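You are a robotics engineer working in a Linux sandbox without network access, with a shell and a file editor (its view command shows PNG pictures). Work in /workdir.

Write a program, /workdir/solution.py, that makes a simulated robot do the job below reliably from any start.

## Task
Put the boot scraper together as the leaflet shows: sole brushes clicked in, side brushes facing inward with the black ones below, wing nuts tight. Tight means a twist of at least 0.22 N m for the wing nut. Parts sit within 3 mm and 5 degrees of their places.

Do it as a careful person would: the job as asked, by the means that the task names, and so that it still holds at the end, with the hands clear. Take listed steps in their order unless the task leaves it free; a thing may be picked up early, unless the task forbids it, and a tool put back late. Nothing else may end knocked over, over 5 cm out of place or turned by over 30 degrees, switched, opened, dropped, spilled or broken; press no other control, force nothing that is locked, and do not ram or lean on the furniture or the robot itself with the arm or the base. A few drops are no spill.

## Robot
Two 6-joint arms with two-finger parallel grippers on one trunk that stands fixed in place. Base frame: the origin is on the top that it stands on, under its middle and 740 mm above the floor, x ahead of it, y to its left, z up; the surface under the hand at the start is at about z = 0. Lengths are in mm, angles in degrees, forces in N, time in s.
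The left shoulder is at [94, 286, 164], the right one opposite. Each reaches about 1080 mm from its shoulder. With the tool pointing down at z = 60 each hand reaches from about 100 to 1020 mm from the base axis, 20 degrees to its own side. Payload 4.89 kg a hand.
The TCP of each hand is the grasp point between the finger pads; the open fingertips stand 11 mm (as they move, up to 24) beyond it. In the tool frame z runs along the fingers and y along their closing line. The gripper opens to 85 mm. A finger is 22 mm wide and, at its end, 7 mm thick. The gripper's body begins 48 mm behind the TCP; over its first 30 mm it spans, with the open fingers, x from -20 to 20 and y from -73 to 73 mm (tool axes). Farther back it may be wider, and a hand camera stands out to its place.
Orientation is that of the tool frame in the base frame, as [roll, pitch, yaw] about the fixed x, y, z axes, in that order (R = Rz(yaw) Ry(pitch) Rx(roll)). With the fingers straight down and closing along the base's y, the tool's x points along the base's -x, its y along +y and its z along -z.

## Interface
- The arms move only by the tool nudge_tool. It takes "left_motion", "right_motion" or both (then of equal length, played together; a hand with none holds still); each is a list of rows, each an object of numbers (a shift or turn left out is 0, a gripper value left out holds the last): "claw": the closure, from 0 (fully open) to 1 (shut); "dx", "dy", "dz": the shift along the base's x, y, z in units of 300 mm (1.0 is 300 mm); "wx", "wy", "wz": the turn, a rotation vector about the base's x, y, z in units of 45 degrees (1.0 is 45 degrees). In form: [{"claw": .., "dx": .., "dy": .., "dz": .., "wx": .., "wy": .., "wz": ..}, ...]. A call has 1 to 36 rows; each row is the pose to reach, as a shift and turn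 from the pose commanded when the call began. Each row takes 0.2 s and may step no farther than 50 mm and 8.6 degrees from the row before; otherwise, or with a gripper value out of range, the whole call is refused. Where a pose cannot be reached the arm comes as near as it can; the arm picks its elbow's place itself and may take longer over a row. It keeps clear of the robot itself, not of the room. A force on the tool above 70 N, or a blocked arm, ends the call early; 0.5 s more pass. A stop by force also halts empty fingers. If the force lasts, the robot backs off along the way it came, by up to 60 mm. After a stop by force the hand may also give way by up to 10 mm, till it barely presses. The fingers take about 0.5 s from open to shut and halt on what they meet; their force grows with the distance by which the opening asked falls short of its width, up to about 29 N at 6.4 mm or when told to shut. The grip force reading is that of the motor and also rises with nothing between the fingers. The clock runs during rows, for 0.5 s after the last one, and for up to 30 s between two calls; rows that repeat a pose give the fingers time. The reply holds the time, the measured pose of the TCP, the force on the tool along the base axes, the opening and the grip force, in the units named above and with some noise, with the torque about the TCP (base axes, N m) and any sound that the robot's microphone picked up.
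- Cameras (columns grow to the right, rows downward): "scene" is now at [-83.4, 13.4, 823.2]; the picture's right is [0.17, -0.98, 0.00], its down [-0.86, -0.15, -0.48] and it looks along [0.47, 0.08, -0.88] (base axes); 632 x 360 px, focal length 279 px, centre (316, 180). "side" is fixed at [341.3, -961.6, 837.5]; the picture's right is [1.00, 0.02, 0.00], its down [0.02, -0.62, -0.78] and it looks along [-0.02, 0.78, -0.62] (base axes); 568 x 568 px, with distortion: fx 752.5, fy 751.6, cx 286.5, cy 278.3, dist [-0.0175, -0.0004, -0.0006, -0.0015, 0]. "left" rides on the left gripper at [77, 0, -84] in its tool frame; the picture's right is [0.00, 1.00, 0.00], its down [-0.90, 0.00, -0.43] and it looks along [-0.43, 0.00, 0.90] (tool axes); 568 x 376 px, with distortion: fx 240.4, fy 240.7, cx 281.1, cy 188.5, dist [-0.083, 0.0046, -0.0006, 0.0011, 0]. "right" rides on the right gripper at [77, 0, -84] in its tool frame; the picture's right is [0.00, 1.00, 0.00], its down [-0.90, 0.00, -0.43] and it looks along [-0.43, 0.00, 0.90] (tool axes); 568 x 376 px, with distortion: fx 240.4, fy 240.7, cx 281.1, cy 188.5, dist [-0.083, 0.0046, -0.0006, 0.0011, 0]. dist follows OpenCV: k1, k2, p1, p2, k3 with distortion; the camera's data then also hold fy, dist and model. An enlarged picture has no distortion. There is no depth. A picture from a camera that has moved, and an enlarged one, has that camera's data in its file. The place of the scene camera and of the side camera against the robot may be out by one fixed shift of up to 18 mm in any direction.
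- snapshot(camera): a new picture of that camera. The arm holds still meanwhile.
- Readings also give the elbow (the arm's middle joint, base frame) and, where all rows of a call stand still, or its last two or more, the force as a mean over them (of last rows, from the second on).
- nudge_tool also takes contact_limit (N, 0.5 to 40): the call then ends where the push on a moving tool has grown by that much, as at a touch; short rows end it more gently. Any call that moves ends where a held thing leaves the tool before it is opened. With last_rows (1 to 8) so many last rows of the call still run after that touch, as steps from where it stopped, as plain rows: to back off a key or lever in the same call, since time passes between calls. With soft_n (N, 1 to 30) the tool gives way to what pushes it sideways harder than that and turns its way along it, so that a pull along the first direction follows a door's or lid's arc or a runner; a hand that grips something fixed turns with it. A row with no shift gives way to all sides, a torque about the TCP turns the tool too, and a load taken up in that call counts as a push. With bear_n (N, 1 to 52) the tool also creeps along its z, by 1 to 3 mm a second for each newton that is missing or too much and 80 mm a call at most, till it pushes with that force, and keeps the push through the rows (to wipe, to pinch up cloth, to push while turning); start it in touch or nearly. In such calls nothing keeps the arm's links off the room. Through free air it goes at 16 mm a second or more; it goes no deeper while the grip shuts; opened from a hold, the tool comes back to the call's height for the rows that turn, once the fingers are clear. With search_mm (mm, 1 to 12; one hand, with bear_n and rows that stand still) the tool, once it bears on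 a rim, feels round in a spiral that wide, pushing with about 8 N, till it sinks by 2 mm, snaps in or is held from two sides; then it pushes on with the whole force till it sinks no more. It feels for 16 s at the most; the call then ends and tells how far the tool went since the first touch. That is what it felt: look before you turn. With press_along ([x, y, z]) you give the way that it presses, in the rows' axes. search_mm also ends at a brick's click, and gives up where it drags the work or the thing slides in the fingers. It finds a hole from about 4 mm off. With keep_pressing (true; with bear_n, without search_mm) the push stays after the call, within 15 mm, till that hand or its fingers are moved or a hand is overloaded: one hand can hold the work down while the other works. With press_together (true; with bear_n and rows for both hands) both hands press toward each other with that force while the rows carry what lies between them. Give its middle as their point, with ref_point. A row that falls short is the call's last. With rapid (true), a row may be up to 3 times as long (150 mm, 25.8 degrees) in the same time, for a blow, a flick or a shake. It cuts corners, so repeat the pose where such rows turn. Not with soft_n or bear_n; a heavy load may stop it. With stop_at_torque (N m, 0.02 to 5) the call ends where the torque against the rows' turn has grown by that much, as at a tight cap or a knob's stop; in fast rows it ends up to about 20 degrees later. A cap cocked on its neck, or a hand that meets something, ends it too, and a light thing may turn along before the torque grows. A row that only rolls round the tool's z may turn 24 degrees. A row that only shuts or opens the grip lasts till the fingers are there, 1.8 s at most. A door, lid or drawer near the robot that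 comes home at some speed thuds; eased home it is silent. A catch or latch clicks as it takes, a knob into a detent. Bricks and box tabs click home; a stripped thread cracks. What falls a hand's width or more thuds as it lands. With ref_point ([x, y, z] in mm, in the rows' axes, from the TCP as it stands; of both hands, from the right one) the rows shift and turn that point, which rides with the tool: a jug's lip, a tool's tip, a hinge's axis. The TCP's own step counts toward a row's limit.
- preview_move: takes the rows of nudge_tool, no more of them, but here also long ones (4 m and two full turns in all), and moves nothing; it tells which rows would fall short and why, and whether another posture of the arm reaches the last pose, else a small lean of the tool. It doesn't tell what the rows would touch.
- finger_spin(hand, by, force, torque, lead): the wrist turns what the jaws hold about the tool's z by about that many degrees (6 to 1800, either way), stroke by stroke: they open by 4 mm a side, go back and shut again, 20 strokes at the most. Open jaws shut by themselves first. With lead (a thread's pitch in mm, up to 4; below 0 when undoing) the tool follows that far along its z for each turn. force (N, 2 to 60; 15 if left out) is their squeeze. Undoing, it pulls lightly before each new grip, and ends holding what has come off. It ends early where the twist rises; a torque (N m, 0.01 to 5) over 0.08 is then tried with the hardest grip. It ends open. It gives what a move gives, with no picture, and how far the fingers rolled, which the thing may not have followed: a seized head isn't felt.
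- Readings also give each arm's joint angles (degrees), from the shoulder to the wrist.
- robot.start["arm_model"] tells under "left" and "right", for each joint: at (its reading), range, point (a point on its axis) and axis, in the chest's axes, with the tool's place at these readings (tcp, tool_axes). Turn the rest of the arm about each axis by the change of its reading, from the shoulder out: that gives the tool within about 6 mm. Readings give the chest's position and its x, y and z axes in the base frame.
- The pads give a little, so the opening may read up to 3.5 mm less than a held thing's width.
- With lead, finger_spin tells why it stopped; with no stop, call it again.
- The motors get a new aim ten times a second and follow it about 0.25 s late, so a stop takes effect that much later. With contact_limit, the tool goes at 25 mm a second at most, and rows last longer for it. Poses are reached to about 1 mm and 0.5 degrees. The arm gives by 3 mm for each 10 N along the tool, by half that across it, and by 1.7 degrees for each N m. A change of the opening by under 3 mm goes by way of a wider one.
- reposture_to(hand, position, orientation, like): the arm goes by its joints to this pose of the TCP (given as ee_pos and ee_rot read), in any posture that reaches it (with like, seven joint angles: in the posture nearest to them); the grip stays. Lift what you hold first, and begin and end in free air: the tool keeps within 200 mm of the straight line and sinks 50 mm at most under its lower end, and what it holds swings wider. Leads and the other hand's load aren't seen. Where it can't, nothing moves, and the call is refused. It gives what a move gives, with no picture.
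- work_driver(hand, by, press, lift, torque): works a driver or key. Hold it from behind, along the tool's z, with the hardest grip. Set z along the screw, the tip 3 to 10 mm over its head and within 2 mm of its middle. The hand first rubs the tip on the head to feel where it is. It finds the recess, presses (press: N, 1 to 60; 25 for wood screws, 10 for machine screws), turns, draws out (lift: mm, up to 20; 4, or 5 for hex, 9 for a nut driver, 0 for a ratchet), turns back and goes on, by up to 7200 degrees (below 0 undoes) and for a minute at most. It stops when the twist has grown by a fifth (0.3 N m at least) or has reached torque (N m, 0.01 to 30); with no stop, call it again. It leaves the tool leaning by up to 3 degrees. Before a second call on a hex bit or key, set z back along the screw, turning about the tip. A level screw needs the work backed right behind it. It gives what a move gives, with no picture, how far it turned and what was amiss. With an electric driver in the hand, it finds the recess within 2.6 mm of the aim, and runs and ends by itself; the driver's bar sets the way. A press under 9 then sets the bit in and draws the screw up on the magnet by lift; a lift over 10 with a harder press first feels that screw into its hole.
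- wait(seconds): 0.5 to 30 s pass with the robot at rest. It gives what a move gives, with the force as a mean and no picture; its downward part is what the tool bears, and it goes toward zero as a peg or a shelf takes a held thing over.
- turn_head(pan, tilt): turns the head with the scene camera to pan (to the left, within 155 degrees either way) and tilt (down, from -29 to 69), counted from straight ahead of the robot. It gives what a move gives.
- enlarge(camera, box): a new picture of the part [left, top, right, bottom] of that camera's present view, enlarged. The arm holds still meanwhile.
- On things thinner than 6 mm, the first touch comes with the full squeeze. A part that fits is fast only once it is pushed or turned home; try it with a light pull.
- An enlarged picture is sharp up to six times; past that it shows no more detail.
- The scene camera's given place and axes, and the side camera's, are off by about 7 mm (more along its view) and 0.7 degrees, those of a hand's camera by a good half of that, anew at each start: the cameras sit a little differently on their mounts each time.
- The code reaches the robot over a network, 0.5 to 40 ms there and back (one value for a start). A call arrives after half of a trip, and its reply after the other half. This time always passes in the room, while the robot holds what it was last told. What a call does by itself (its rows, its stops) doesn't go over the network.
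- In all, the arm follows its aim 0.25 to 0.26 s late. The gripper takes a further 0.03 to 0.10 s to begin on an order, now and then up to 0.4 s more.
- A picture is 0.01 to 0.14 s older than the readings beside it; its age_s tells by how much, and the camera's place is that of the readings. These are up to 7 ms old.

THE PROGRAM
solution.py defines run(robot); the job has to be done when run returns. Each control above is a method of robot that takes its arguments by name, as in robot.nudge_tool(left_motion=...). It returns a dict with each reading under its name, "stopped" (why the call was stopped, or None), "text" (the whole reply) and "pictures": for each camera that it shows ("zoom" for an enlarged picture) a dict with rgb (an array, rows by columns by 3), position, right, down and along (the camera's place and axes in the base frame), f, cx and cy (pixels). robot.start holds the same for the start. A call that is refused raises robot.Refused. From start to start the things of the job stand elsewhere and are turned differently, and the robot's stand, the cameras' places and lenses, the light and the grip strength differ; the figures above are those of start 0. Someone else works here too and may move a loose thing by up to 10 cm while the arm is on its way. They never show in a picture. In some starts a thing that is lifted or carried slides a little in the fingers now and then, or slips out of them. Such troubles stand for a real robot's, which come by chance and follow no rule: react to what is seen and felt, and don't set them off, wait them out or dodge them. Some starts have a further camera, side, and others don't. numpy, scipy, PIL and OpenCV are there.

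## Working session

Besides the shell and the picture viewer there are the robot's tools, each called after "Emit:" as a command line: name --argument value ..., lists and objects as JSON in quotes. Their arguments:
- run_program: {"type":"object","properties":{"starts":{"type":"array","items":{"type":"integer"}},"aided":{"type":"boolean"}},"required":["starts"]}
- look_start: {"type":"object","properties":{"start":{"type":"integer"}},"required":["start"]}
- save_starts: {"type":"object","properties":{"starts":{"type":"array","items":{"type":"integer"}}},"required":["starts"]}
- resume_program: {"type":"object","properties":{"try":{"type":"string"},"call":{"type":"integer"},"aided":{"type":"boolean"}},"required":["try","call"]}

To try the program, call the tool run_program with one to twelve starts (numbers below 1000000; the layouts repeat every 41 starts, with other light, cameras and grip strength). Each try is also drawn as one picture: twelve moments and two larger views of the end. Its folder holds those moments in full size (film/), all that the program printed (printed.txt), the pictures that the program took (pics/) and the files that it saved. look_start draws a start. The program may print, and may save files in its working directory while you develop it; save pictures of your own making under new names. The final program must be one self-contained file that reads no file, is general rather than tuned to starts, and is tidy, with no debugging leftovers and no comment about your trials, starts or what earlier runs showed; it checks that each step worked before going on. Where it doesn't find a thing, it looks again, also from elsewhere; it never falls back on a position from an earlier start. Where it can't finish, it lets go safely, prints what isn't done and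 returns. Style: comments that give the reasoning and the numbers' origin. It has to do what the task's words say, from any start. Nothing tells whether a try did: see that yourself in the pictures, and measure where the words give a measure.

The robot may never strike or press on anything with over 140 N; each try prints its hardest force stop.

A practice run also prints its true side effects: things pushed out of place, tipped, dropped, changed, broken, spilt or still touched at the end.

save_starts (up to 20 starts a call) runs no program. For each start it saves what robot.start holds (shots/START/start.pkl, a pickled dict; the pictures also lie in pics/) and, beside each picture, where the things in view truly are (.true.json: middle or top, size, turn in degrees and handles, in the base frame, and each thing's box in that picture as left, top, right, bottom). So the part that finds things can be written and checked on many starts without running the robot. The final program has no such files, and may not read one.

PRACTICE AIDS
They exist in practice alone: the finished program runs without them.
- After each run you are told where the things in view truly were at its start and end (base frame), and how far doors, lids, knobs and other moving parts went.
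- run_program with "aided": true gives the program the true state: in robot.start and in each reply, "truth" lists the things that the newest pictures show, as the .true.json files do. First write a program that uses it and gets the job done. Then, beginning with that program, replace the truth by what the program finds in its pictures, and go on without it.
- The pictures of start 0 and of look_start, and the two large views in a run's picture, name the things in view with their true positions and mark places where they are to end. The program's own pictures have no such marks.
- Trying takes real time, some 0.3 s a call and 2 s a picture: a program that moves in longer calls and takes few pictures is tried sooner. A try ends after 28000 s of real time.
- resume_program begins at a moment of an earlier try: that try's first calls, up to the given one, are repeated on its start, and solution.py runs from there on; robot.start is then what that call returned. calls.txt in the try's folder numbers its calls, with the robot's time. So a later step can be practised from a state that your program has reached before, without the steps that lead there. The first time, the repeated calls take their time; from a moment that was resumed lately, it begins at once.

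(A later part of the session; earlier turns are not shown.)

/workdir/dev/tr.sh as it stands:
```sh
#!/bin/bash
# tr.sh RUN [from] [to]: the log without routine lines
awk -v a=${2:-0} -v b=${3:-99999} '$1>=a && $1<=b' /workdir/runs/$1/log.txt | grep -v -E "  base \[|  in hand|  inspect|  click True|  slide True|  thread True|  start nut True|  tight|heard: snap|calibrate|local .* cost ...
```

Emit:
run_program --starts '[20,21,22,23,24,25,26,27,28,29]'

```text
start 20: the program ran to its end; ended at 1468 s after 869 calls; force stops 0; side effects: none; picture: runs/029_start20/film.png
truly, at the start (base frame, mm): scraper base middle [287.0, 484.0, 50.0], turned -88.0 degrees; scraper bar middle [478.0, 476.0, 21.0], turned -90.0 degrees; stiff side brush middle [297.0, 658.0, 13.0], turned -87.0 degrees; soft side brush middle [139.0, 806.0, 13.0], turned -147.0 degrees; stiff side brush middle [421.0, 247.0, 13.0], turned -165.0 degrees; soft side brush middle [209.0, 270.0, 13.0], turned -87.0 degrees; spacer sleeve middle [442.0, 559.0, 14.0], turned -112.0 degrees; spacer sleeve middle [245.0, 779.0, 14.0], turned 35.0 degrees; spacer sleeve middle [350.0, 221.0, 14.0], turned 93.0 degrees; spacer sleeve middle [495.0, 166.0, 14.0], turned -115.0 degrees; sole brush middle [422.0, 735.0, 18.0], turned 6.0 degrees; sole brush middle [219.0, 134.0, 18.0], turned 86.0 degrees; wing nut middle [439.0, 613.0, 10.0], turned 98.0 degrees; wing nut middle [415.0, 841.0, 10.0], turned -87.0 degrees; wing nut middle [605.0, 182.0, 10.0], turned 85.0 degrees; wing nut middle [544.0, 239.0, 10.0], turned 47.0 degrees
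truly, at the end (base frame, mm): scraper base middle [326.0, 430.0, 50.0], turned -89.0 degrees; scraper bar middle [245.0, 428.0, 34.0], turned -88.0 degrees; stiff side brush middle [339.0, 512.0, 54.0], turned -89.0 degrees; soft side brush middle [339.0, 513.0, 80.0], turned -88.0 degrees; stiff side brush middle [342.0, 349.0, 54.0], turned 91.0 degrees; soft side brush middle [342.0, 348.0, 80.0], turned 91.0 degrees; spacer sleeve middle [288.0, 524.0, 27.0], turned -113.0 degrees; spacer sleeve middle [388.0, 527.0, 27.0], turned 29.0 degrees; spacer sleeve middle [293.0, 335.0, 27.0], turned 84.0 degrees; spacer sleeve middle [392.0, 337.0, 27.0], turned -106.0 degrees; sole brush middle [346.0, 462.0, 31.0], turned 91.0 degrees; sole brush middle [347.0, 400.0, 31.0], turned 92.0 degrees; wing nut middle [393.0, 337.0, 103.0], turned -92.0 degrees; wing nut middle [388.0, 527.0, 103.0], turned 126.0 degrees; wing nut middle [288.0, 524.0, 103.0], turned -119.0 degrees; wing nut middle [293.0, 334.0, 103.0], turned -165.0 degrees
The boot scraper is put together.

start 21: the program ran to its end; ended at 1396 s after 830 calls; force stops 0; side effects: none; picture: runs/029_start21/film.png
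truly, at the start (base frame, mm): scraper base middle [289.0, 180.0, 50.0], turned -83.0 degrees; scraper bar middle [460.0, 273.0, 21.0], turned 117.0 degrees; stiff side brush middle [320.0, 371.0, 13.0], turned -91.0 degrees; soft side brush middle [293.0, 463.0, 13.0], turned -97.0 degrees; stiff side brush middle [302.0, -80.0, 13.0], turned 91.0 degrees; soft side brush middle [325.0, 2.0, 13.0], turned 90.0 degrees; spacer sleeve middle [548.0, 434.0, 14.0], turned 46.0 degrees; spacer sleeve middle [443.0, 392.0, 14.0], turned 86.0 degrees; spacer sleeve middle [471.0, -176.0, 14.0], turned -50.0 degrees; spacer sleeve middle [498.0, 139.0, 14.0], turned 167.0 degrees; sole brush middle [514.0, 549.0, 18.0], turned -76.0 degrees; sole brush middle [368.0, -169.0, 18.0], turned -71.0 degrees; wing nut middle [338.0, 540.0, 10.0], turned -132.0 degrees; wing nut middle [495.0, 427.0, 10.0], turned -74.0 degrees; wing nut middle [446.0, -25.0, 10.0], turned -161.0 degrees; wing nut middle [519.0, -97.0, 10.0], turned 129.0 degrees
truly, at the end (base frame, mm): scraper base middle [288.0, 180.0, 50.0], turned -83.0 degrees; scraper bar middle [207.0, 170.0, 34.0], turned 97.0 degrees; stiff side brush middle [291.0, 264.0, 54.0], turned -82.0 degrees; soft side brush middle [291.0, 264.0, 80.0], turned -83.0 degrees; stiff side brush middle [312.0, 101.0, 54.0], turned 97.0 degrees; soft side brush middle [312.0, 101.0, 80.0], turned 97.0 degrees; spacer sleeve middle [363.0, 95.0, 27.0], turned 44.0 degrees; spacer sleeve middle [265.0, 82.0, 27.0], turned 90.0 degrees; spacer sleeve middle [340.0, 283.0, 27.0], turned -65.0 degrees; spacer sleeve middle [240.0, 270.0, 27.0], turned -146.0 degrees; sole brush middle [312.0, 152.0, 31.0], turned -83.0 degrees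; sole brush middle [304.0, 214.0, 31.0], turned -83.0 degrees; wing nut middle [264.0, 82.0, 103.0], turned 28.0 degrees; wing nut middle [240.0, 270.0, 103.0], turned 85.0 degrees; wing nut middle [363.0, 94.0, 103.0], turned 73.0 degrees; wing nut middle [339.0, 283.0, 103.0], turned 159.0 degrees
The boot scraper is put together.

start 22: the program ran to its end; ended at 1494 s after 891 calls; force stops 0; side effects: none; picture: runs/029_start22/film.png
truly, at the start (base frame, mm): scraper base middle [311.0, 68.0, 50.0], turned -89.0 degrees; scraper bar middle [450.0, 46.0, 21.0], turned -93.0 degrees; stiff side brush middle [241.0, 272.0, 13.0], turned 94.0 degrees; soft side brush middle [364.0, 452.0, 13.0], turned 67.0 degrees; stiff side brush middle [220.0, -208.0, 13.0], turned 116.0 degrees; soft side brush middle [377.0, -98.0, 13.0], turned 90.0 degrees; spacer sleeve middle [378.0, 272.0, 14.0], turned -173.0 degrees; spacer sleeve middle [220.0, 445.0, 14.0], turned 176.0 degrees; spacer sleeve middle [495.0, 0.0, 14.0], turned 28.0 degrees; spacer sleeve middle [453.0, 163.0, 14.0], turned 20.0 degrees; sole brush middle [591.0, 387.0, 18.0], turned -165.0 degrees; sole brush middle [406.0, -226.0, 18.0], turned 82.0 degrees; wing nut middle [407.0, 312.0, 10.0], turned 164.0 degrees; wing nut middle [483.0, 402.0, 10.0], turned -104.0 degrees; wing nut middle [495.0, -133.0, 10.0], turned -24.0 degrees; wing nut middle [406.0, -317.0, 10.0], turned -30.0 degrees
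truly, at the end (base frame, mm): scraper base middle [310.0, 68.0, 50.0], turned -88.0 degrees; scraper bar middle [229.0, 66.0, 34.0], turned -88.0 degrees; stiff side brush middle [322.0, 150.0, 54.0], turned -88.0 degrees; soft side brush middle [326.0, -14.0, 80.0], turned 92.0 degrees; stiff side brush middle [327.0, -12.0, 54.0], turned 92.0 degrees; soft side brush middle [322.0, 151.0, 80.0], turned -88.0 degrees; spacer sleeve middle [272.0, 162.0, 27.0], turned -171.0 degrees; spacer sleeve middle [377.0, -25.0, 27.0], turned 168.0 degrees; spacer sleeve middle [372.0, 164.0, 27.0], turned 15.0 degrees; spacer sleeve middle [277.0, -28.0, 27.0], turned 14.0 degrees; sole brush middle [331.0, 38.0, 31.0], turned 92.0 degrees; sole brush middle [330.0, 100.0, 31.0], turned 92.0 degrees; wing nut middle [277.0, -28.0, 103.0], turned 36.0 degrees; wing nut middle [272.0, 162.0, 103.0], turned -24.0 degrees; wing nut middle [377.0, -25.0, 103.0], turned 154.0 degrees; wing nut middle [372.0, 165.0, 103.0], turned -180.0 degrees
The boot scraper is put together.

start 23: the program ran to its end; ended at 1143 s after 737 calls; force stops 0; side effects: none; picture: runs/029_start23/film.png
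truly, at the start (base frame, mm): scraper base middle [330.0, 185.0, 50.0], turned -91.0 degrees; scraper bar middle [471.0, 296.0, 21.0], turned 91.0 degrees; stiff side brush middle [319.0, 366.0, 13.0], turned -90.0 degrees; soft side brush middle [309.0, 441.0, 13.0], turned -89.0 degrees; stiff side brush middle [297.0, -80.0, 13.0], turned 92.0 degrees; soft side brush middle [325.0, 2.0, 13.0], turned 90.0 degrees; spacer sleeve middle [445.0, 15.0, 14.0], turned 144.0 degrees; spacer sleeve middle [200.0, 523.0, 14.0], turned 175.0 degrees; spacer sleeve middle [474.0, -119.0, 14.0], turned -138.0 degrees; spacer sleeve middle [465.0, 56.0, 14.0], turned 174.0 degrees; sole brush middle [338.0, 553.0, 18.0], turned 142.0 degrees; sole brush middle [328.0, -158.0, 18.0], turned -78.0 degrees; wing nut middle [530.0, 495.0, 10.0], turned -40.0 degrees; wing nut middle [423.0, 420.0, 10.0], turned 89.0 degrees; wing nut middle [464.0, 173.0, 10.0], turned -104.0 degrees; wing nut middle [496.0, -166.0, 10.0], turned 1.0 degrees
truly, at the end (base frame, mm): scraper base middle [328.0, 185.0, 50.0], turned -91.0 degrees; scraper bar middle [247.0, 187.0, 34.0], turned 89.0 degrees; stiff side brush middle [343.0, 267.0, 54.0], turned -91.0 degrees; soft side brush middle [343.0, 268.0, 80.0], turned -91.0 degrees; stiff side brush middle [342.0, 103.0, 54.0], turned 89.0 degrees; soft side brush middle [341.0, 104.0, 80.0], turned 89.0 degrees; spacer sleeve middle [291.0, 91.0, 27.0], turned 143.0 degrees; spacer sleeve middle [294.0, 282.0, 27.0], turned 162.0 degrees; spacer sleeve middle [394.0, 280.0, 27.0], turned -147.0 degrees; spacer sleeve middle [391.0, 90.0, 27.0], turned 168.0 degrees; sole brush middle [349.0, 216.0, 31.0], turned 89.0 degrees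; sole brush middle [348.0, 154.0, 31.0], turned -91.0 degrees; wing nut middle [394.0, 280.0, 103.0], turned 101.0 degrees; wing nut middle [294.0, 281.0, 103.0], turned -124.0 degrees; wing nut middle [391.0, 90.0, 103.0], turned 46.0 degrees; wing nut middle [291.0, 91.0, 103.0], turned 169.0 degrees
The boot scraper is put together.

start 24: the program ran to its end; ended at 1717 s after 991 calls; force stops 0; side effects: none; picture: runs/029_start24/film.png
truly, at the start (base frame, mm): scraper base middle [251.0, 100.0, 50.0], turned 4.0 degrees; scraper bar middle [445.0, 3.0, 21.0], turned -81.0 degrees; stiff side brush middle [325.0, 258.0, 13.0], turned -90.0 degrees; soft side brush middle [240.0, 339.0, 13.0], turned -99.0 degrees; stiff side brush middle [352.0, -178.0, 13.0], turned 90.0 degrees; soft side brush middle [278.0, -52.0, 13.0], turned 91.0 degrees; spacer sleeve middle [546.0, 383.0, 14.0], turned 84.0 degrees; spacer sleeve middle [463.0, 172.0, 14.0], turned -142.0 degrees; spacer sleeve middle [536.0, -276.0, 14.0], turned 50.0 degrees; spacer sleeve middle [472.0, -180.0, 14.0], turned -48.0 degrees; sole brush middle [560.0, 329.0, 18.0], turned -80.0 degrees; sole brush middle [352.0, -256.0, 18.0], turned -89.0 degrees; wing nut middle [228.0, 418.0, 10.0], turned 130.0 degrees; wing nut middle [381.0, 362.0, 10.0], turned -157.0 degrees; wing nut middle [454.0, -260.0, 10.0], turned -26.0 degrees; wing nut middle [605.0, -211.0, 10.0], turned 38.0 degrees
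truly, at the end (base frame, mm): scraper base middle [292.0, 88.0, 50.0], turned 4.0 degrees; scraper bar middle [298.0, 6.0, 34.0], turned -176.0 degrees; stiff side brush middle [373.0, 106.0, 54.0], turned -176.0 degrees; soft side brush middle [373.0, 107.0, 80.0], turned -176.0 degrees; stiff side brush middle [210.0, 96.0, 54.0], turned 4.0 degrees; soft side brush middle [209.0, 96.0, 80.0], turned 3.0 degrees; spacer sleeve middle [194.0, 145.0, 27.0], turned 112.0 degrees; spacer sleeve middle [200.0, 46.0, 27.0], turned -133.0 degrees; spacer sleeve middle [390.0, 58.0, 27.0], turned 59.0 degrees; spacer sleeve middle [382.0, 159.0, 27.0], turned -48.0 degrees; sole brush middle [260.0, 105.0, 31.0], turned 4.0 degrees; sole brush middle [322.0, 110.0, 31.0], turned -176.0 degrees; wing nut middle [389.0, 58.0, 103.0], turned -82.0 degrees; wing nut middle [200.0, 45.0, 103.0], turned 33.0 degrees; wing nut middle [382.0, 158.0, 103.0], turned 123.0 degrees; wing nut middle [193.0, 145.0, 103.0], turned 154.0 degrees
The boot scraper is put together.

start 25: the program ran to its end; ended at 1634 s after 916 calls; force stops 0; side effects: none; picture: runs/029_start25/film.png
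truly, at the start (base frame, mm): scraper base middle [286.0, 471.0, 50.0], turned -2.0 degrees; scraper bar middle [460.0, 400.0, 21.0], turned 75.0 degrees; stiff side brush middle [286.0, 635.0, 13.0], turned -103.0 degrees; soft side brush middle [395.0, 745.0, 13.0], turned -90.0 degrees; stiff side brush middle [296.0, 223.0, 13.0], turned 92.0 degrees; soft side brush middle [211.0, 307.0, 13.0], turned 96.0 degrees; spacer sleeve middle [259.0, 812.0, 14.0], turned 161.0 degrees; spacer sleeve middle [399.0, 654.0, 14.0], turned 71.0 degrees; spacer sleeve middle [401.0, 45.0, 14.0], turned -166.0 degrees; spacer sleeve middle [429.0, 98.0, 14.0], turned -39.0 degrees; sole brush middle [144.0, 817.0, 18.0], turned -10.0 degrees; sole brush middle [194.0, 122.0, 18.0], turned -90.0 degrees; wing nut middle [421.0, 889.0, 10.0], turned -68.0 degrees; wing nut middle [524.0, 772.0, 10.0], turned 68.0 degrees; wing nut middle [435.0, 254.0, 10.0], turned -151.0 degrees; wing nut middle [541.0, 184.0, 10.0], turned 52.0 degrees
truly, at the end (base frame, mm): scraper base middle [378.0, 431.0, 50.0], turned -1.0 degrees; scraper bar middle [376.0, 350.0, 34.0], turned 179.0 degrees; stiff side brush middle [297.0, 447.0, 54.0], turned -1.0 degrees; soft side brush middle [296.0, 447.0, 80.0], turned -1.0 degrees; stiff side brush middle [459.0, 443.0, 54.0], turned 179.0 degrees; soft side brush middle [460.0, 443.0, 80.0], turned 179.0 degrees; spacer sleeve middle [474.0, 493.0, 27.0], turned 156.0 degrees; spacer sleeve middle [471.0, 393.0, 27.0], turned 68.0 degrees; spacer sleeve middle [284.0, 497.0, 27.0], turned -157.0 degrees; spacer sleeve middle [282.0, 397.0, 27.0], turned -23.0 degrees; sole brush middle [347.0, 452.0, 31.0], turned -1.0 degrees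; sole brush middle [409.0, 450.0, 31.0], turned -1.0 degrees; wing nut middle [282.0, 397.0, 103.0], turned 179.0 degrees; wing nut middle [472.0, 393.0, 103.0], turned -29.0 degrees; wing nut middle [284.0, 497.0, 103.0], turned 36.0 degrees; wing nut middle [474.0, 493.0, 103.0], turned -126.0 degrees
The boot scraper is put together.

start 26: the program ran to its end; ended at 200 s after 184 calls; force stops 0; side effects: none; picture: runs/029_start26/film.png
truly, at the start (base frame, mm): scraper base middle [265.0, 573.0, 50.0], turned 168.0 degrees; scraper bar middle [473.0, 636.0, 21.0], turned -93.0 degrees; stiff side brush middle [354.0, 760.0, 13.0], turned -89.0 degrees; soft side brush middle [178.0, 857.0, 13.0], turned -78.0 degrees; stiff side brush middle [314.0, 314.0, 13.0], turned 91.0 degrees; soft side brush middle [239.0, 394.0, 13.0], turned 89.0 degrees; spacer sleeve middle [637.0, 903.0, 14.0], turned -166.0 degrees; spacer sleeve middle [476.0, 945.0, 14.0], turned -96.0 degrees; spacer sleeve middle [375.0, 392.0, 14.0], turned 141.0 degrees; spacer sleeve middle [468.0, 376.0, 14.0], turned -80.0 degrees; sole brush middle [267.0, 981.0, 18.0], turned 108.0 degrees; sole brush middle [267.0, 226.0, 18.0], turned 101.0 degrees; wing nut middle [542.0, 916.0, 10.0], turned -62.0 degrees; wing nut middle [582.0, 812.0, 10.0], turned 154.0 degrees; wing nut middle [560.0, 295.0, 10.0], turned 146.0 degrees; wing nut middle [456.0, 200.0, 10.0], turned 166.0 degrees
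truly, at the end (base frame, mm): scraper base middle [264.0, 573.0, 50.0], turned 167.0 degrees; scraper bar middle [473.0, 636.0, 21.0], turned -93.0 degrees; stiff side brush middle [354.0, 760.0, 13.0], turned -89.0 degrees; soft side brush middle [178.0, 857.0, 13.0], turned -78.0 degrees; stiff side brush middle [314.0, 314.0, 13.0], turned 91.0 degrees; soft side brush middle [239.0, 394.0, 13.0], turned 89.0 degrees; spacer sleeve middle [637.0, 903.0, 14.0], turned -166.0 degrees; spacer sleeve middle [476.0, 945.0, 14.0], turned -96.0 degrees; spacer sleeve middle [375.0, 392.0, 14.0], turned 141.0 degrees; spacer sleeve middle [468.0, 376.0, 14.0], turned -80.0 degrees; sole brush middle [267.0, 981.0, 18.0], turned 108.0 degrees; sole brush middle [267.0, 226.0, 18.0], turned 101.0 degrees; wing nut middle [542.0, 916.0, 10.0], turned -62.0 degrees; wing nut middle [582.0, 812.0, 10.0], turned 154.0 degrees; wing nut middle [560.0, 295.0, 10.0], turned 146.0 degrees; wing nut middle [456.0, 200.0, 10.0], turned 166.0 degrees
Stopped: the left arm was held up on its way.
Not done: a sole brush is not fitted; a sole brush is not fitted; a scraper bar is not fitted; a sleeve is not fitted; a sleeve is not fitted; a sleeve is not fitted; a sleeve is not fitted; a black side brush is not fitted; a black side brush is not fitted; a yellow side brush is not fitted; a yellow side brush is not fitted; a wing nut is not fitted; a wing nut is not fitted; a wing nut is not fitted; a wing nut is not fitted.

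start 27: the program ran to its end; ended at 1951 s after 1013 calls; force stops 0; side effects: none; picture: runs/029_start27/film.png
truly, at the start (base frame, mm): scraper base middle [278.0, 383.0, 50.0], turned -95.0 degrees; scraper bar middle [451.0, 356.0, 21.0], turned -65.0 degrees; stiff side brush middle [244.0, 560.0, 13.0], turned -91.0 degrees; soft side brush middle [634.0, 738.0, 13.0], turned 122.0 degrees; stiff side brush middle [318.0, 97.0, 13.0], turned 87.0 degrees; soft side brush middle [268.0, 186.0, 13.0], turned -97.0 degrees; spacer sleeve middle [440.0, 575.0, 14.0], turned 146.0 degrees; spacer sleeve middle [391.0, 590.0, 14.0], turned 133.0 degrees; spacer sleeve middle [476.0, 267.0, 14.0], turned -71.0 degrees; spacer sleeve middle [420.0, 229.0, 14.0], turned 30.0 degrees; sole brush middle [176.0, 688.0, 18.0], turned -127.0 degrees; sole brush middle [352.0, 14.0, 18.0], turned -88.0 degrees; wing nut middle [464.0, 532.0, 10.0], turned 3.0 degrees; wing nut middle [445.0, 677.0, 10.0], turned -9.0 degrees; wing nut middle [450.0, 96.0, 10.0], turned -165.0 degrees; wing nut middle [558.0, 89.0, 10.0], turned -124.0 degrees
truly, at the end (base frame, mm): scraper base middle [325.0, 296.0, 50.0], turned -95.0 degrees; scraper bar middle [244.0, 303.0, 34.0], turned -95.0 degrees; stiff side brush middle [346.0, 376.0, 54.0], turned -95.0 degrees; soft side brush middle [652.0, 635.0, 15.0], turned -31.0 degrees; stiff side brush middle [332.0, 214.0, 54.0], turned 85.0 degrees; soft side brush middle [326.0, 706.0, 13.0], turned 180.0 degrees; spacer sleeve middle [397.0, 385.0, 27.0], turned 137.0 degrees; spacer sleeve middle [380.0, 196.0, 27.0], turned 127.0 degrees; spacer sleeve middle [281.0, 205.0, 27.0], turned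 -84.0 degrees; spacer sleeve middle [296.0, 394.0, 27.0], turned 46.0 degrees; sole brush middle [347.0, 325.0, 31.0], turned 85.0 degrees; sole brush middle [342.0, 263.0, 31.0], turned -95.0 degrees; wing nut middle [464.0, 532.0, 10.0], turned 3.0 degrees; wing nut middle [445.0, 677.0, 10.0], turned -9.0 degrees; wing nut middle [450.0, 96.0, 10.0], turned -165.0 degrees; wing nut middle [558.0, 89.0, 10.0], turned -124.0 degrees
dev limit

start 28: the program ran to its end; ended at 1337 s after 797 calls; force stops 0; side effects: none; picture: runs/029_start28/film.png
truly, at the start (base frame, mm): scraper base middle [320.0, 74.0, 50.0], turned -93.0 degrees; scraper bar middle [458.0, 148.0, 21.0], turned -98.0 degrees; stiff side brush middle [262.0, 251.0, 13.0], turned 90.0 degrees; soft side brush middle [290.0, 333.0, 13.0], turned -94.0 degrees; stiff side brush middle [354.0, -184.0, 13.0], turned 82.0 degrees; soft side brush middle [325.0, -98.0, 13.0], turned 90.0 degrees; spacer sleeve middle [308.0, 489.0, 14.0], turned -163.0 degrees; spacer sleeve middle [437.0, 352.0, 14.0], turned 173.0 degrees; spacer sleeve middle [461.0, -286.0, 14.0], turned 159.0 degrees; spacer sleeve middle [493.0, -42.0, 14.0], turned 103.0 degrees; sole brush middle [386.0, 421.0, 18.0], turned -80.0 degrees; sole brush middle [356.0, -275.0, 18.0], turned -91.0 degrees; wing nut middle [492.0, 323.0, 10.0], turned -28.0 degrees; wing nut middle [196.0, 492.0, 10.0], turned -42.0 degrees; wing nut middle [512.0, -193.0, 10.0], turned 110.0 degrees; wing nut middle [467.0, -208.0, 10.0], turned 99.0 degrees
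truly, at the end (base frame, mm): scraper base middle [320.0, 74.0, 50.0], turned -93.0 degrees; scraper bar middle [238.0, 78.0, 34.0], turned -93.0 degrees; stiff side brush middle [339.0, 154.0, 54.0], turned -93.0 degrees; soft side brush middle [339.0, 156.0, 80.0], turned -93.0 degrees; stiff side brush middle [329.0, -8.0, 54.0], turned 87.0 degrees; soft side brush middle [329.0, -9.0, 80.0], turned 87.0 degrees; spacer sleeve middle [378.0, -25.0, 27.0], turned -161.0 degrees; spacer sleeve middle [278.0, -19.0, 27.0], turned 165.0 degrees; spacer sleeve middle [290.0, 171.0, 27.0], turned 150.0 degrees; spacer sleeve middle [389.0, 165.0, 27.0], turned 110.0 degrees; sole brush middle [338.0, 42.0, 31.0], turned 87.0 degrees; sole brush middle [342.0, 104.0, 31.0], turned -94.0 degrees; wing nut middle [278.0, -19.0, 103.0], turned 172.0 degrees; wing nut middle [289.0, 171.0, 103.0], turned 164.0 degrees; wing nut middle [378.0, -24.0, 103.0], turned -105.0 degrees; wing nut middle [389.0, 165.0, 103.0], turned -33.0 degrees
The boot scraper is put together.

start 29: the program ran to its end; ended at 1354 s after 815 calls; force stops 0; side effects: none; picture: runs/029_start29/film.png
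truly, at the start (base frame, mm): scraper base middle [261.0, 80.0, 50.0], turned -89.0 degrees; scraper bar middle [467.0, 28.0, 21.0], turned 98.0 degrees; stiff side brush middle [307.0, 259.0, 13.0], turned -90.0 degrees; soft side brush middle [277.0, 369.0, 13.0], turned -84.0 degrees; stiff side brush middle [419.0, -187.0, 13.0], turned 92.0 degrees; soft side brush middle [324.0, -99.0, 13.0], turned 93.0 degrees; spacer sleeve middle [604.0, 345.0, 14.0], turned -80.0 degrees; spacer sleeve middle [414.0, 365.0, 14.0], turned -54.0 degrees; spacer sleeve middle [538.0, -179.0, 14.0], turned -4.0 degrees; spacer sleeve middle [424.0, -31.0, 14.0], turned 103.0 degrees; sole brush middle [465.0, 267.0, 18.0], turned -174.0 degrees; sole brush middle [370.0, -262.0, 18.0], turned -98.0 degrees; wing nut middle [548.0, 479.0, 10.0], turned 132.0 degrees; wing nut middle [417.0, 425.0, 10.0], turned 179.0 degrees; wing nut middle [553.0, -260.0, 10.0], turned -168.0 degrees; wing nut middle [493.0, -107.0, 10.0], turned 137.0 degrees
truly, at the end (base frame, mm): scraper base middle [260.0, 79.0, 50.0], turned -90.0 degrees; scraper bar middle [179.0, 79.0, 34.0], turned 90.0 degrees; stiff side brush middle [274.0, 162.0, 54.0], turned -89.0 degrees; soft side brush middle [274.0, 161.0, 80.0], turned -90.0 degrees; stiff side brush middle [275.0, -2.0, 54.0], turned 91.0 degrees; soft side brush middle [275.0, -3.0, 80.0], turned 91.0 degrees; spacer sleeve middle [324.0, -15.0, 27.0], turned -65.0 degrees; spacer sleeve middle [323.0, 175.0, 27.0], turned -7.0 degrees; spacer sleeve middle [224.0, -15.0, 27.0], turned 102.0 degrees; sole brush middle [280.0, 49.0, 31.0], turned -90.0 degrees; sole brush middle [280.0, 111.0, 31.0], turned -90.0 degrees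; wing nut middle [223.0, 174.0, 103.0], turned 154.0 degrees; wing nut middle [325.0, -15.0, 103.0], turned 153.0 degrees; wing nut middle [225.0, -16.0, 103.0], turned 80.0 degrees; wing nut middle [323.0, 175.0, 103.0], turned -67.0 degrees
The boot scraper is put together.
```

```bash
cd /workdir; cat runs/029_start26/log.txt | cut -c1-200; tail -32 runs/029_start26/all.txt | sed -E 's/ +/ /g' | cut -c1-220
```

```text
  57    61 calibrate False [265.6 573.6] 167.74 0.16 
  89    95 calibrate False [265.6 573.7] 167.91 0.42 
 144   151 calibrate False [265.6 573.6] 167.76 0.22 
 175   185 calibrate False [265.6 573.7] 167.77 0.14 
 182   194    ! [] stopped in row 7 (left hand): the arm was blocked (upper arm on something outside); the commanded pose is now the measured one
 182   194 TROUBLE in look_down : the left arm was held up on its way
 184   200 END cpu 35.01 real 381.07 pics 119
 109 119.6 r r7 [570.8, -15.4, 319.9] [179.8, -13.0, 99.6] F [0.7, -0.5, -0.9] M [0.04, 0.02, 0.0] w 85.3 
 112 122.1 r r8 [274.8, -14.2, 321.7] [-179.9, -13.1, 99.9] F [0.3, 0.2, -0.4] M [0.03, 0.01, 0.0] w 85.3 
 115 127.2 r r12 [310.7, 440.0, 200.4] [180.0, -24.9, 130.4] F [0.2, 0.7, -0.7] M [-0.02, 0.03, 0.01] w 85.3 
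 120 133.0 r r20 [311.2, -250.5, 580.4] [178.0, -1.4, 175.5] F [0.5, 0.8, 0.4] M [-0.03, -0.02, -0.02] w 85.3 
 121 134.0 r r2 [310.4, -319.5, 619.5] [-179.9, -0.2, 179.6] F [-0.6, 0.3, 0.2] M [-0.01, -0.03, 0.0] w 85.3 
 122 137.1 l r11 [284.1, 550.5, 199.1] [-179.9, 0.0, 100.1] F [0.6, 0.2, 0.2] M [0.0, -0.02, -0.04] w 85.1 
 123 137.8 l r1 [272.2, 540.8, 200.0] [179.9, -0.2, 100.1] F [-0.6, -0.5, 0.5] M [0.01, 0.0, -0.01] w 85.1 
 128 141.8 l r9 [366.7, 516.8, 199.8] [-179.7, -24.9, 150.0] F [0.2, 0.5, -0.2] M [-0.03, -0.03, -0.03] w 85.1 
 133 146.0 l r10 [284.4, 549.7, 271.9] [179.7, 0.3, -150.0] F [0.9, 0.4, -1.0] M [-0.01, -0.05, 0.03] w 85.1 
 134 147.2 l r2 [240.8, 560.1, 258.9] [-179.8, 9.9, -150.1] F [-0.6, -1.2, -0.5] M [0.03, -0.02, 0.01] w 85.1 
 140 150.7 l r10 [254.0, 650.7, 189.3] [179.9, -13.1, -80.1] F [0.0, 1.3, 0.1] M [0.01, 0.0, 0.01] w 85.1 
 144 151 calibrate False [265.6 573.6] 167.76 0.22 
 145 156.0 l r14 [308.6, 320.3, 619.4] [179.9, 0.1, -179.8] F [-0.1, -0.3, 0.6] M [0.02, 0.02, 0.0] w 85.1 
 146 161.3 r r20 [318.1, 370.4, 240.4] [178.3, -22.8, 135.2] F [0.2, 0.7, 0.0] M [0.02, -0.02, 0.0] w 85.3 
 147 162.2 r r2 [312.5, 441.4, 199.3] [179.9, -24.7, 130.2] F [0.5, -0.4, 0.6] M [-0.03, -0.02, -0.04] w 85.3 
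 152 168.0 r r20 [308.1, -248.7, 582.2] [177.7, -1.7, 175.3] F [0.6, 0.3, 0.0] M [-0.01, 0.04, 0.0] w 85.3 
 153 169.1 r r2 [311.3, -321.9, 619.8] [-179.4, -0.2, 180.0] F [0.5, -0.4, 0.6] M [-0.02, -0.03, 0.02] w 85.3 
 154 172.0 l r11 [285.3, 547.6, 200.3] [-179.7, 0.0, 100.0] F [-0.9, 0.1, 0.8] M [0.03, 0.0, -0.02] w 85.1 
 155 172.7 l r1 [273.1, 539.3, 199.8] [179.6, 0.0, 99.9] F [-0.5, 0.5, -0.6] M [0.0, 0.05, -0.01] w 85.1 
 160 176.0 l r9 [366.6, 514.4, 201.0] [-179.7, -25.2, 150.2] F [0.4, 0.4, -0.7] M [0.02, 0.03, -0.01] w 85.1 
 165 180.2 l r10 [286.2, 550.9, 269.5] [179.7, 0.2, -150.2] F [-0.2, -0.3, -0.7] M [-0.01, 0.0, 0.03] w 85.1 
 166 181.2 l r2 [242.9, 556.4, 260.3] [-179.9, 10.0, -149.8] F [-0.4, -0.8, -0.5] M [0.04, -0.01, -0.02] w 85.1 
 172 184.8 l r10 [252.5, 649.8, 190.3] [179.9, -13.2, -80.2] F [-0.6, 0.0, 0.4] M [0.0, -0.02, 0.01] w 85.1 
 175 185 calibrate False [265.6 573.7] 167.77 0.14 
 176 189.1 l r9 [428.8, 933.1, 319.5] [179.9, -12.7, -20.0] F [-1.0, 0.1, -0.4] M [0.01, -0.01, 0.03] w 85.1 
 179 191.9 l r7 [426.4, 676.3, 321.1] [-179.7, -13.3, -20.1] F [-0.2, -0.2, -0.2] M [0.04, 0.0, -0.03] w 85.1 
 182 194.3 l r7 [141.5, 672.4, 321.7] [-179.0, -13.7, -20.1] F [-0.4, -1.5, 0.2] M [0.0, 0.01, 0.03] w 85.1 stopped in row 7 (left hand): the arm was blocked (upper arm on something outside); the commanded pose is now 
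 182 194 ! [] stopped in row 7 (left hand): the arm was blocked (upper arm on something outside); the commanded pose is now the measured one
 182 194 TROUBLE in look_down : the left arm was held up on its way
 183 197.6 l r12 [319.9, 443.1, 560.1] [-173.2, -0.6, -100.0] F [-0.2, 0.1, -0.5] M [-0.01, 0.01, -0.03] w 85.1 
 184 200.3 l r11 [309.4, 318.7, 619.1] [179.9, -0.1, 180.0] F [0.0, -0.1, -0.5] M [-0.02, -0.05, -0.01] w 85.1 
 184 200 END cpu 35.01 real 381.07 pics 119
```

```bash
cd /workdir; W=170 dev/tr.sh 029_start27 | grep -v -E "known|FITTED"
```

```text
 73 62 survey [736. 836.] 11 [] 15
 73 62 PULL [277.2 383. ]
 73 62 PICK left scraper (449 355 z0 y115) 1.00 o 40 cost 32.65
 90 142 PUT *scraper (495 381 z0 y90) 1.00
 90 142 pulled [277.2 383. ]
 90 142 CLOSE *scraper (495 381 z0 y90) 1.00
 98 150 round [495. 381.] 45 ['*scraper (496 381 z0 y90) 0.93 ']
 98 150 PULL [277.2 383. ]
 98 150 PICK left yellow s (266 187 z0 y173) 0.89 o 69 cost 43.61
 109 195 ! ['heard: thud'] stopped in row 19 (left hand): the held thing left the tool; the commanded pose is now the measured one
 110 196 T put_down : the yellow side brush has slipped out of the fingers
 110 196 search yellow side brush [290.2 419.2]
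 119 205 round [290.2 419.2] 120 ['*yellow s (297 364 z10 y264) 0.86 ']
 119 205 CLOSE *yellow s (297 364 z10 y264) 0.86
 127 226 round [297. 363.7] 45 ['*yellow s (297 363 z10 y264) 0.93 ']
 127 226 PICK left *yellow s (297 363 z10 y264) 0.93 o 66 cost 33.12
 140 271 PUT *yellow s (195 206 z0 y0) 1.00
 140 271 CLOSE *yellow s (195 206 z0 y0) 1.00
 148 279 round [195. 206.] 45 ['*yellow s (196 206 z0 y0) 0.95 ']
 148 279 PULL [277.2 383. ]
 148 279 PICK left yellow s (196 206 z0 y0) 0.95 o 71 cost 32.14
 165 335 PUT *yellow s (320 706 z0 y90) 1.00
 165 335 pulled [277.2 383. ]
 165 335 CLOSE *yellow s (320 706 z0 y90) 1.00
 173 349 round [320. 706.] 45 ['*yellow s (325 707 z0 y90) 0.96 ']
 173 349 PULL [277.2 383. ]
 173 349 PICK left sleeve (420 228 z0 y0) 1.00 o 36 cost 84.93
 189 400 PUT *sleeve (445 481 z0 y45) 1.00
 189 400 pulled [277.2 383. ]
 189 400 CLOSE *sleeve (445 481 z0 y45) 1.00
 197 409 round [445. 481.] 45 ['*sleeve (445 481 z0 y0) 1.00 ']
 197 409 PULL [277.2 383. ]
 225 453 pulled [323.1 296.2]
 225 453 PICK left sole bru (176 688 z0 y142) 0.99 o 52 cost 0
 233 474 ! [] stopped in row 14 (left hand): the held thing left the tool; the commanded pose is now the measured one
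 234 476 T pick_up : the sole brush has slipped out of the fingers
 234 476 search sole brush [176. 688.]
 242 485 round [176. 688.] 120 ['*U.sole b (130 634 z0 y153) 0.96 ']
 242 485 CLOSE *U.sole b (130 634 z0 y153) 0.96
 250 500 round [129.5 633.7] 45 ['*U.sole b (129 633 z0 y152) 0.96 ']
 250 500 PICK left *U.sole b (129 633 z0 y152) 0.96 o 57 cost 16
 264 546 PUT *U.sole b (345 481 z0 y0) 1.00
 264 546 CLOSE *U.sole b (345 481 z0 y0) 1.00
 272 554 round [345. 481.] 45 ['*U.sole b (346 481 z0 y0) 0.97 ']
 272 554 PICK left *U.sole b (346 481 z0 y0) 0.97 o 52 cost -100
 285 595 PUT *L.sole b (145 156 z0 y270) 1.00
 285 595 CLOSE *L.sole b (145 156 z0 y270) 1.00
 294 608 round [145. 156.] 45 ['*L.sole b (149 158 z0 y270) 0.71 ']
 294 608 PICK left *L.sole b (149 158 z0 y270) 0.71 o 52 cost -100
 306 649 PUT *sole bru (145 156 z0 y270) 1.00
 306 649 CLOSE *sole bru (145 156 z0 y270) 1.00
 315 662 round [145. 156.] 45 ['*sole bru (143 157 z0 y90) 0.91 ']
 315 662 PICK left sole bru (143 157 z0 y90) 0.91 o 52 cost 0
 323 683 ! [] stopped in row 14 (left hand): the held thing left the tool; the commanded pose is now the measured one
 324 684 T pick_up : the sole brush has slipped out of the fingers
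 324 684 search sole brush [144.8 156.6]
 332 692 round [144.8 156.6] 120 ['*sole bru (143 158 z0 y89) 0.89 ']
 332 692 CLOSE *sole bru (143 158 z0 y89) 0.89
 340 707 round [143.1 158.4] 45 ['*sole bru (144 158 z0 y89) 0.90 ']
 340 707 PICK left sole bru (144 158 z0 y89) 0.90 o 52 cost 0
 363 750 PICK left sole bru (352 13 z0 y1) 0.97 o 52 cost 55.00
 378 791 PUT *sole bru (320 481 z0 y0) 1.00
 378 791 CLOSE *sole bru (320 481 z0 y0) 1.00
 386 798 round [320. 481.] 45 ['*sole bru (310 482 z0 y-0) 0.89 ']
 386 798 PICK left sole bru (310 482 z0 y-0) 0.89 o 43 cost 11.22
 411 840 PICK left scraper (496 381 z0 y90) 0.93 o 30 cost 0
 427 882 PUT scraper (195 56 z0 y315) 1.00
 427 882 PICK right scraper (195 56 z0 y315) 1.00 o 30 cost 0
 444 913 T line_up : the scraper bar has slid in the fingers
 453 940 PUT *scraper (195 81 z0 y90) 1.00
 453 940 CLOSE *scraper (195 81 z0 y90) 1.00
 462 951 round [195. 81.] 45 ['*scraper (195 82 z0 y90) 1.00 ']
 462 951 PICK right scraper (195 82 z0 y90) 1.00 o 30 cost 0
 502 1020 PICK right sleeve (476 266 z0 y0) 1.00 o 36 cost 0
 527 1062 PICK left sleeve (439 574 z0 y0) 1.00 o 36 cost 0
 552 1109 PICK left sleeve (391 590 z0 y0) 1.00 o 36 cost 0
 578 1152 PICK left sleeve (445 481 z0 y0) 1.00 o 36 cost 0
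 599 1192 PICK left black si (317 98 z0 y-3) 0.86 o 66 cost 0
 628 1240 PICK left black si (243 556 z0 y179) 0.87 o 66 cost 12
 642 1280 PUT black si (320 506 z0 y180) 1.00
 642 1280 PICK left black si (320 506 z0 y180) 1.00 o 66 cost 0
 671 1330 PICK left yellow s (633 739 z0 y32) 0.95 o 66 cost 0
 681 1350 ! ['heard: thud'] None
 682 1351 ! [] stopped in row 3 (left hand): the held thing left the tool; the commanded pose is now the measured one
 682 1351 T pick_up : the yellow side brush has slipped out of the fingers
 682 1351 search yellow side brush [631.7 738.8]
 689 1361 round [631.7 738.8] 120 []
 697 1376 round [323.4 296. ] 170 []
 700 1391 CLOSE *yellow s (659 647 z0 y239) 0.40
 708 1409 round [659. 647.2] 45 ['*U.yellow (624 645 z0 y36) 0.36 ']
 716 1419 round [624.4 645.3] 45 []
 716 1419 T look_closely : the yellow side brush is not where it seemed to be
 716 1419 search yellow side brush [659. 647.2]
 723 1426 round [659. 647.2] 120 []
 733 1445 round [323.4 296. ] 170 []
 736 1460 CLOSE *yellow s (660 648 z0 y240) 0.36
 743 1474 round [660.3 648.2] 45 ['*U.yellow (626 647 z0 y36) 0.37 ']
 751 1483 round [625.8 646.6] 45 []
 751 1483 T look_closely : the yellow side brush is not where it seemed to be
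 751 1483 search yellow side brush [660.3 648.2]
 758 1490 round [660.3 648.2] 120 []
 767 1510 round [323.4 296. ] 170 []
 771 1527 CLOSE *yellow s (653 637 z0 y238) 0.45
 778 1537 round [653.1 637.4] 45 []
 778 1537 T look_closely : the yellow side brush is not where it seemed to be
 778 1537 search yellow side brush [653.1 637.4]
 785 1544 round [653.1 637.4] 120 []
 795 1564 round [323.4 296. ] 170 []
 821 1612 CLOSE *U.yellow (224 -259 z0 y147) 0.38
 829 1623 round [ 223.6 -258.5] 45 []
 829 1623 T look_closely : the yellow side brush is not where it seemed to be
 829 1623 search yellow side brush [ 223.6 -258.5]
 837 1635 round [ 223.6 -258.5] 120 ['*U.yellow (289 -340 z20 y177) 0.41 ', '*U.yellow (285 -298 z14 y1) 0.41 ']
 846 1656 round [323.4 296. ] 170 []
 871 1702 CLOSE *U.yellow (294 -278 z0 y2) 0.45
 879 1712 round [ 293.9 -277.8] 45 ['*U.yellow (304 -318 z24 y178) 0.41 ']
 887 1722 round [ 304.3 -318.2] 45 ['*U.yellow (300 -310 z0 y10) 0.41 ', '*U.yellow (310 -350 z39 y-0) 0.41 ']
 887 1722 PICK left *U.yellow (300 -310 z0 y10) 0.41 o 42 cost 101.95
 893 1742 T pick_up : the fingers did not close on the yellow side brush
 895 1747 search yellow side brush [ 299.9 -310.3]
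 903 1756 round [ 299.9 -310.3] 120 ['*U.yellow (390 -366 z22 y90) 0.40 ', '*U.yellow (278 -385 z25 y90) 0.38 ']
 913 1775 round [323.4 296. ] 170 []
 938 1821 CLOSE *U.yellow (299 -281 z0 y3) 0.41
 946 1830 round [ 298.6 -280.9] 45 ['*U.yellow (307 -322 z30 y0) 0.43 ', '*U.yellow (351 -290 z42 y0) 0.38 ']
 954 1840 round [ 306.6 -322.1] 45 ['*U.yellow (311 -355 z39 y177) 0.41 ', '*U.yellow (300 -313 z6 y10) 0.40 ']
 962 1851 round [ 310.7 -355.3] 45 ['*U.yellow (316 -340 z31 y0) 0.42 ', '*U.yellow (315 -385 z36 y-0) 0.40 ']
 962 1851 PICK left *U.yellow (316 -340 z31 y0) 0.42 o 42 cost -100
 968 1871 T pick_up : the fingers did not close on the yellow side brush
 970 1875 search yellow side brush [ 315.7 -339.6]
 978 1886 round [ 315.7 -339.6] 120 ['*U.yellow (393 -376 z24 y88) 0.40 ', '*U.yellow (283 -370 z22 y87) 0.38 ']
 988 1908 round [323.4 296. ] 170 []
1013 1951 ENOUGH
1013 1951 END cpu 440.06 real 2592.10 pics 364
```

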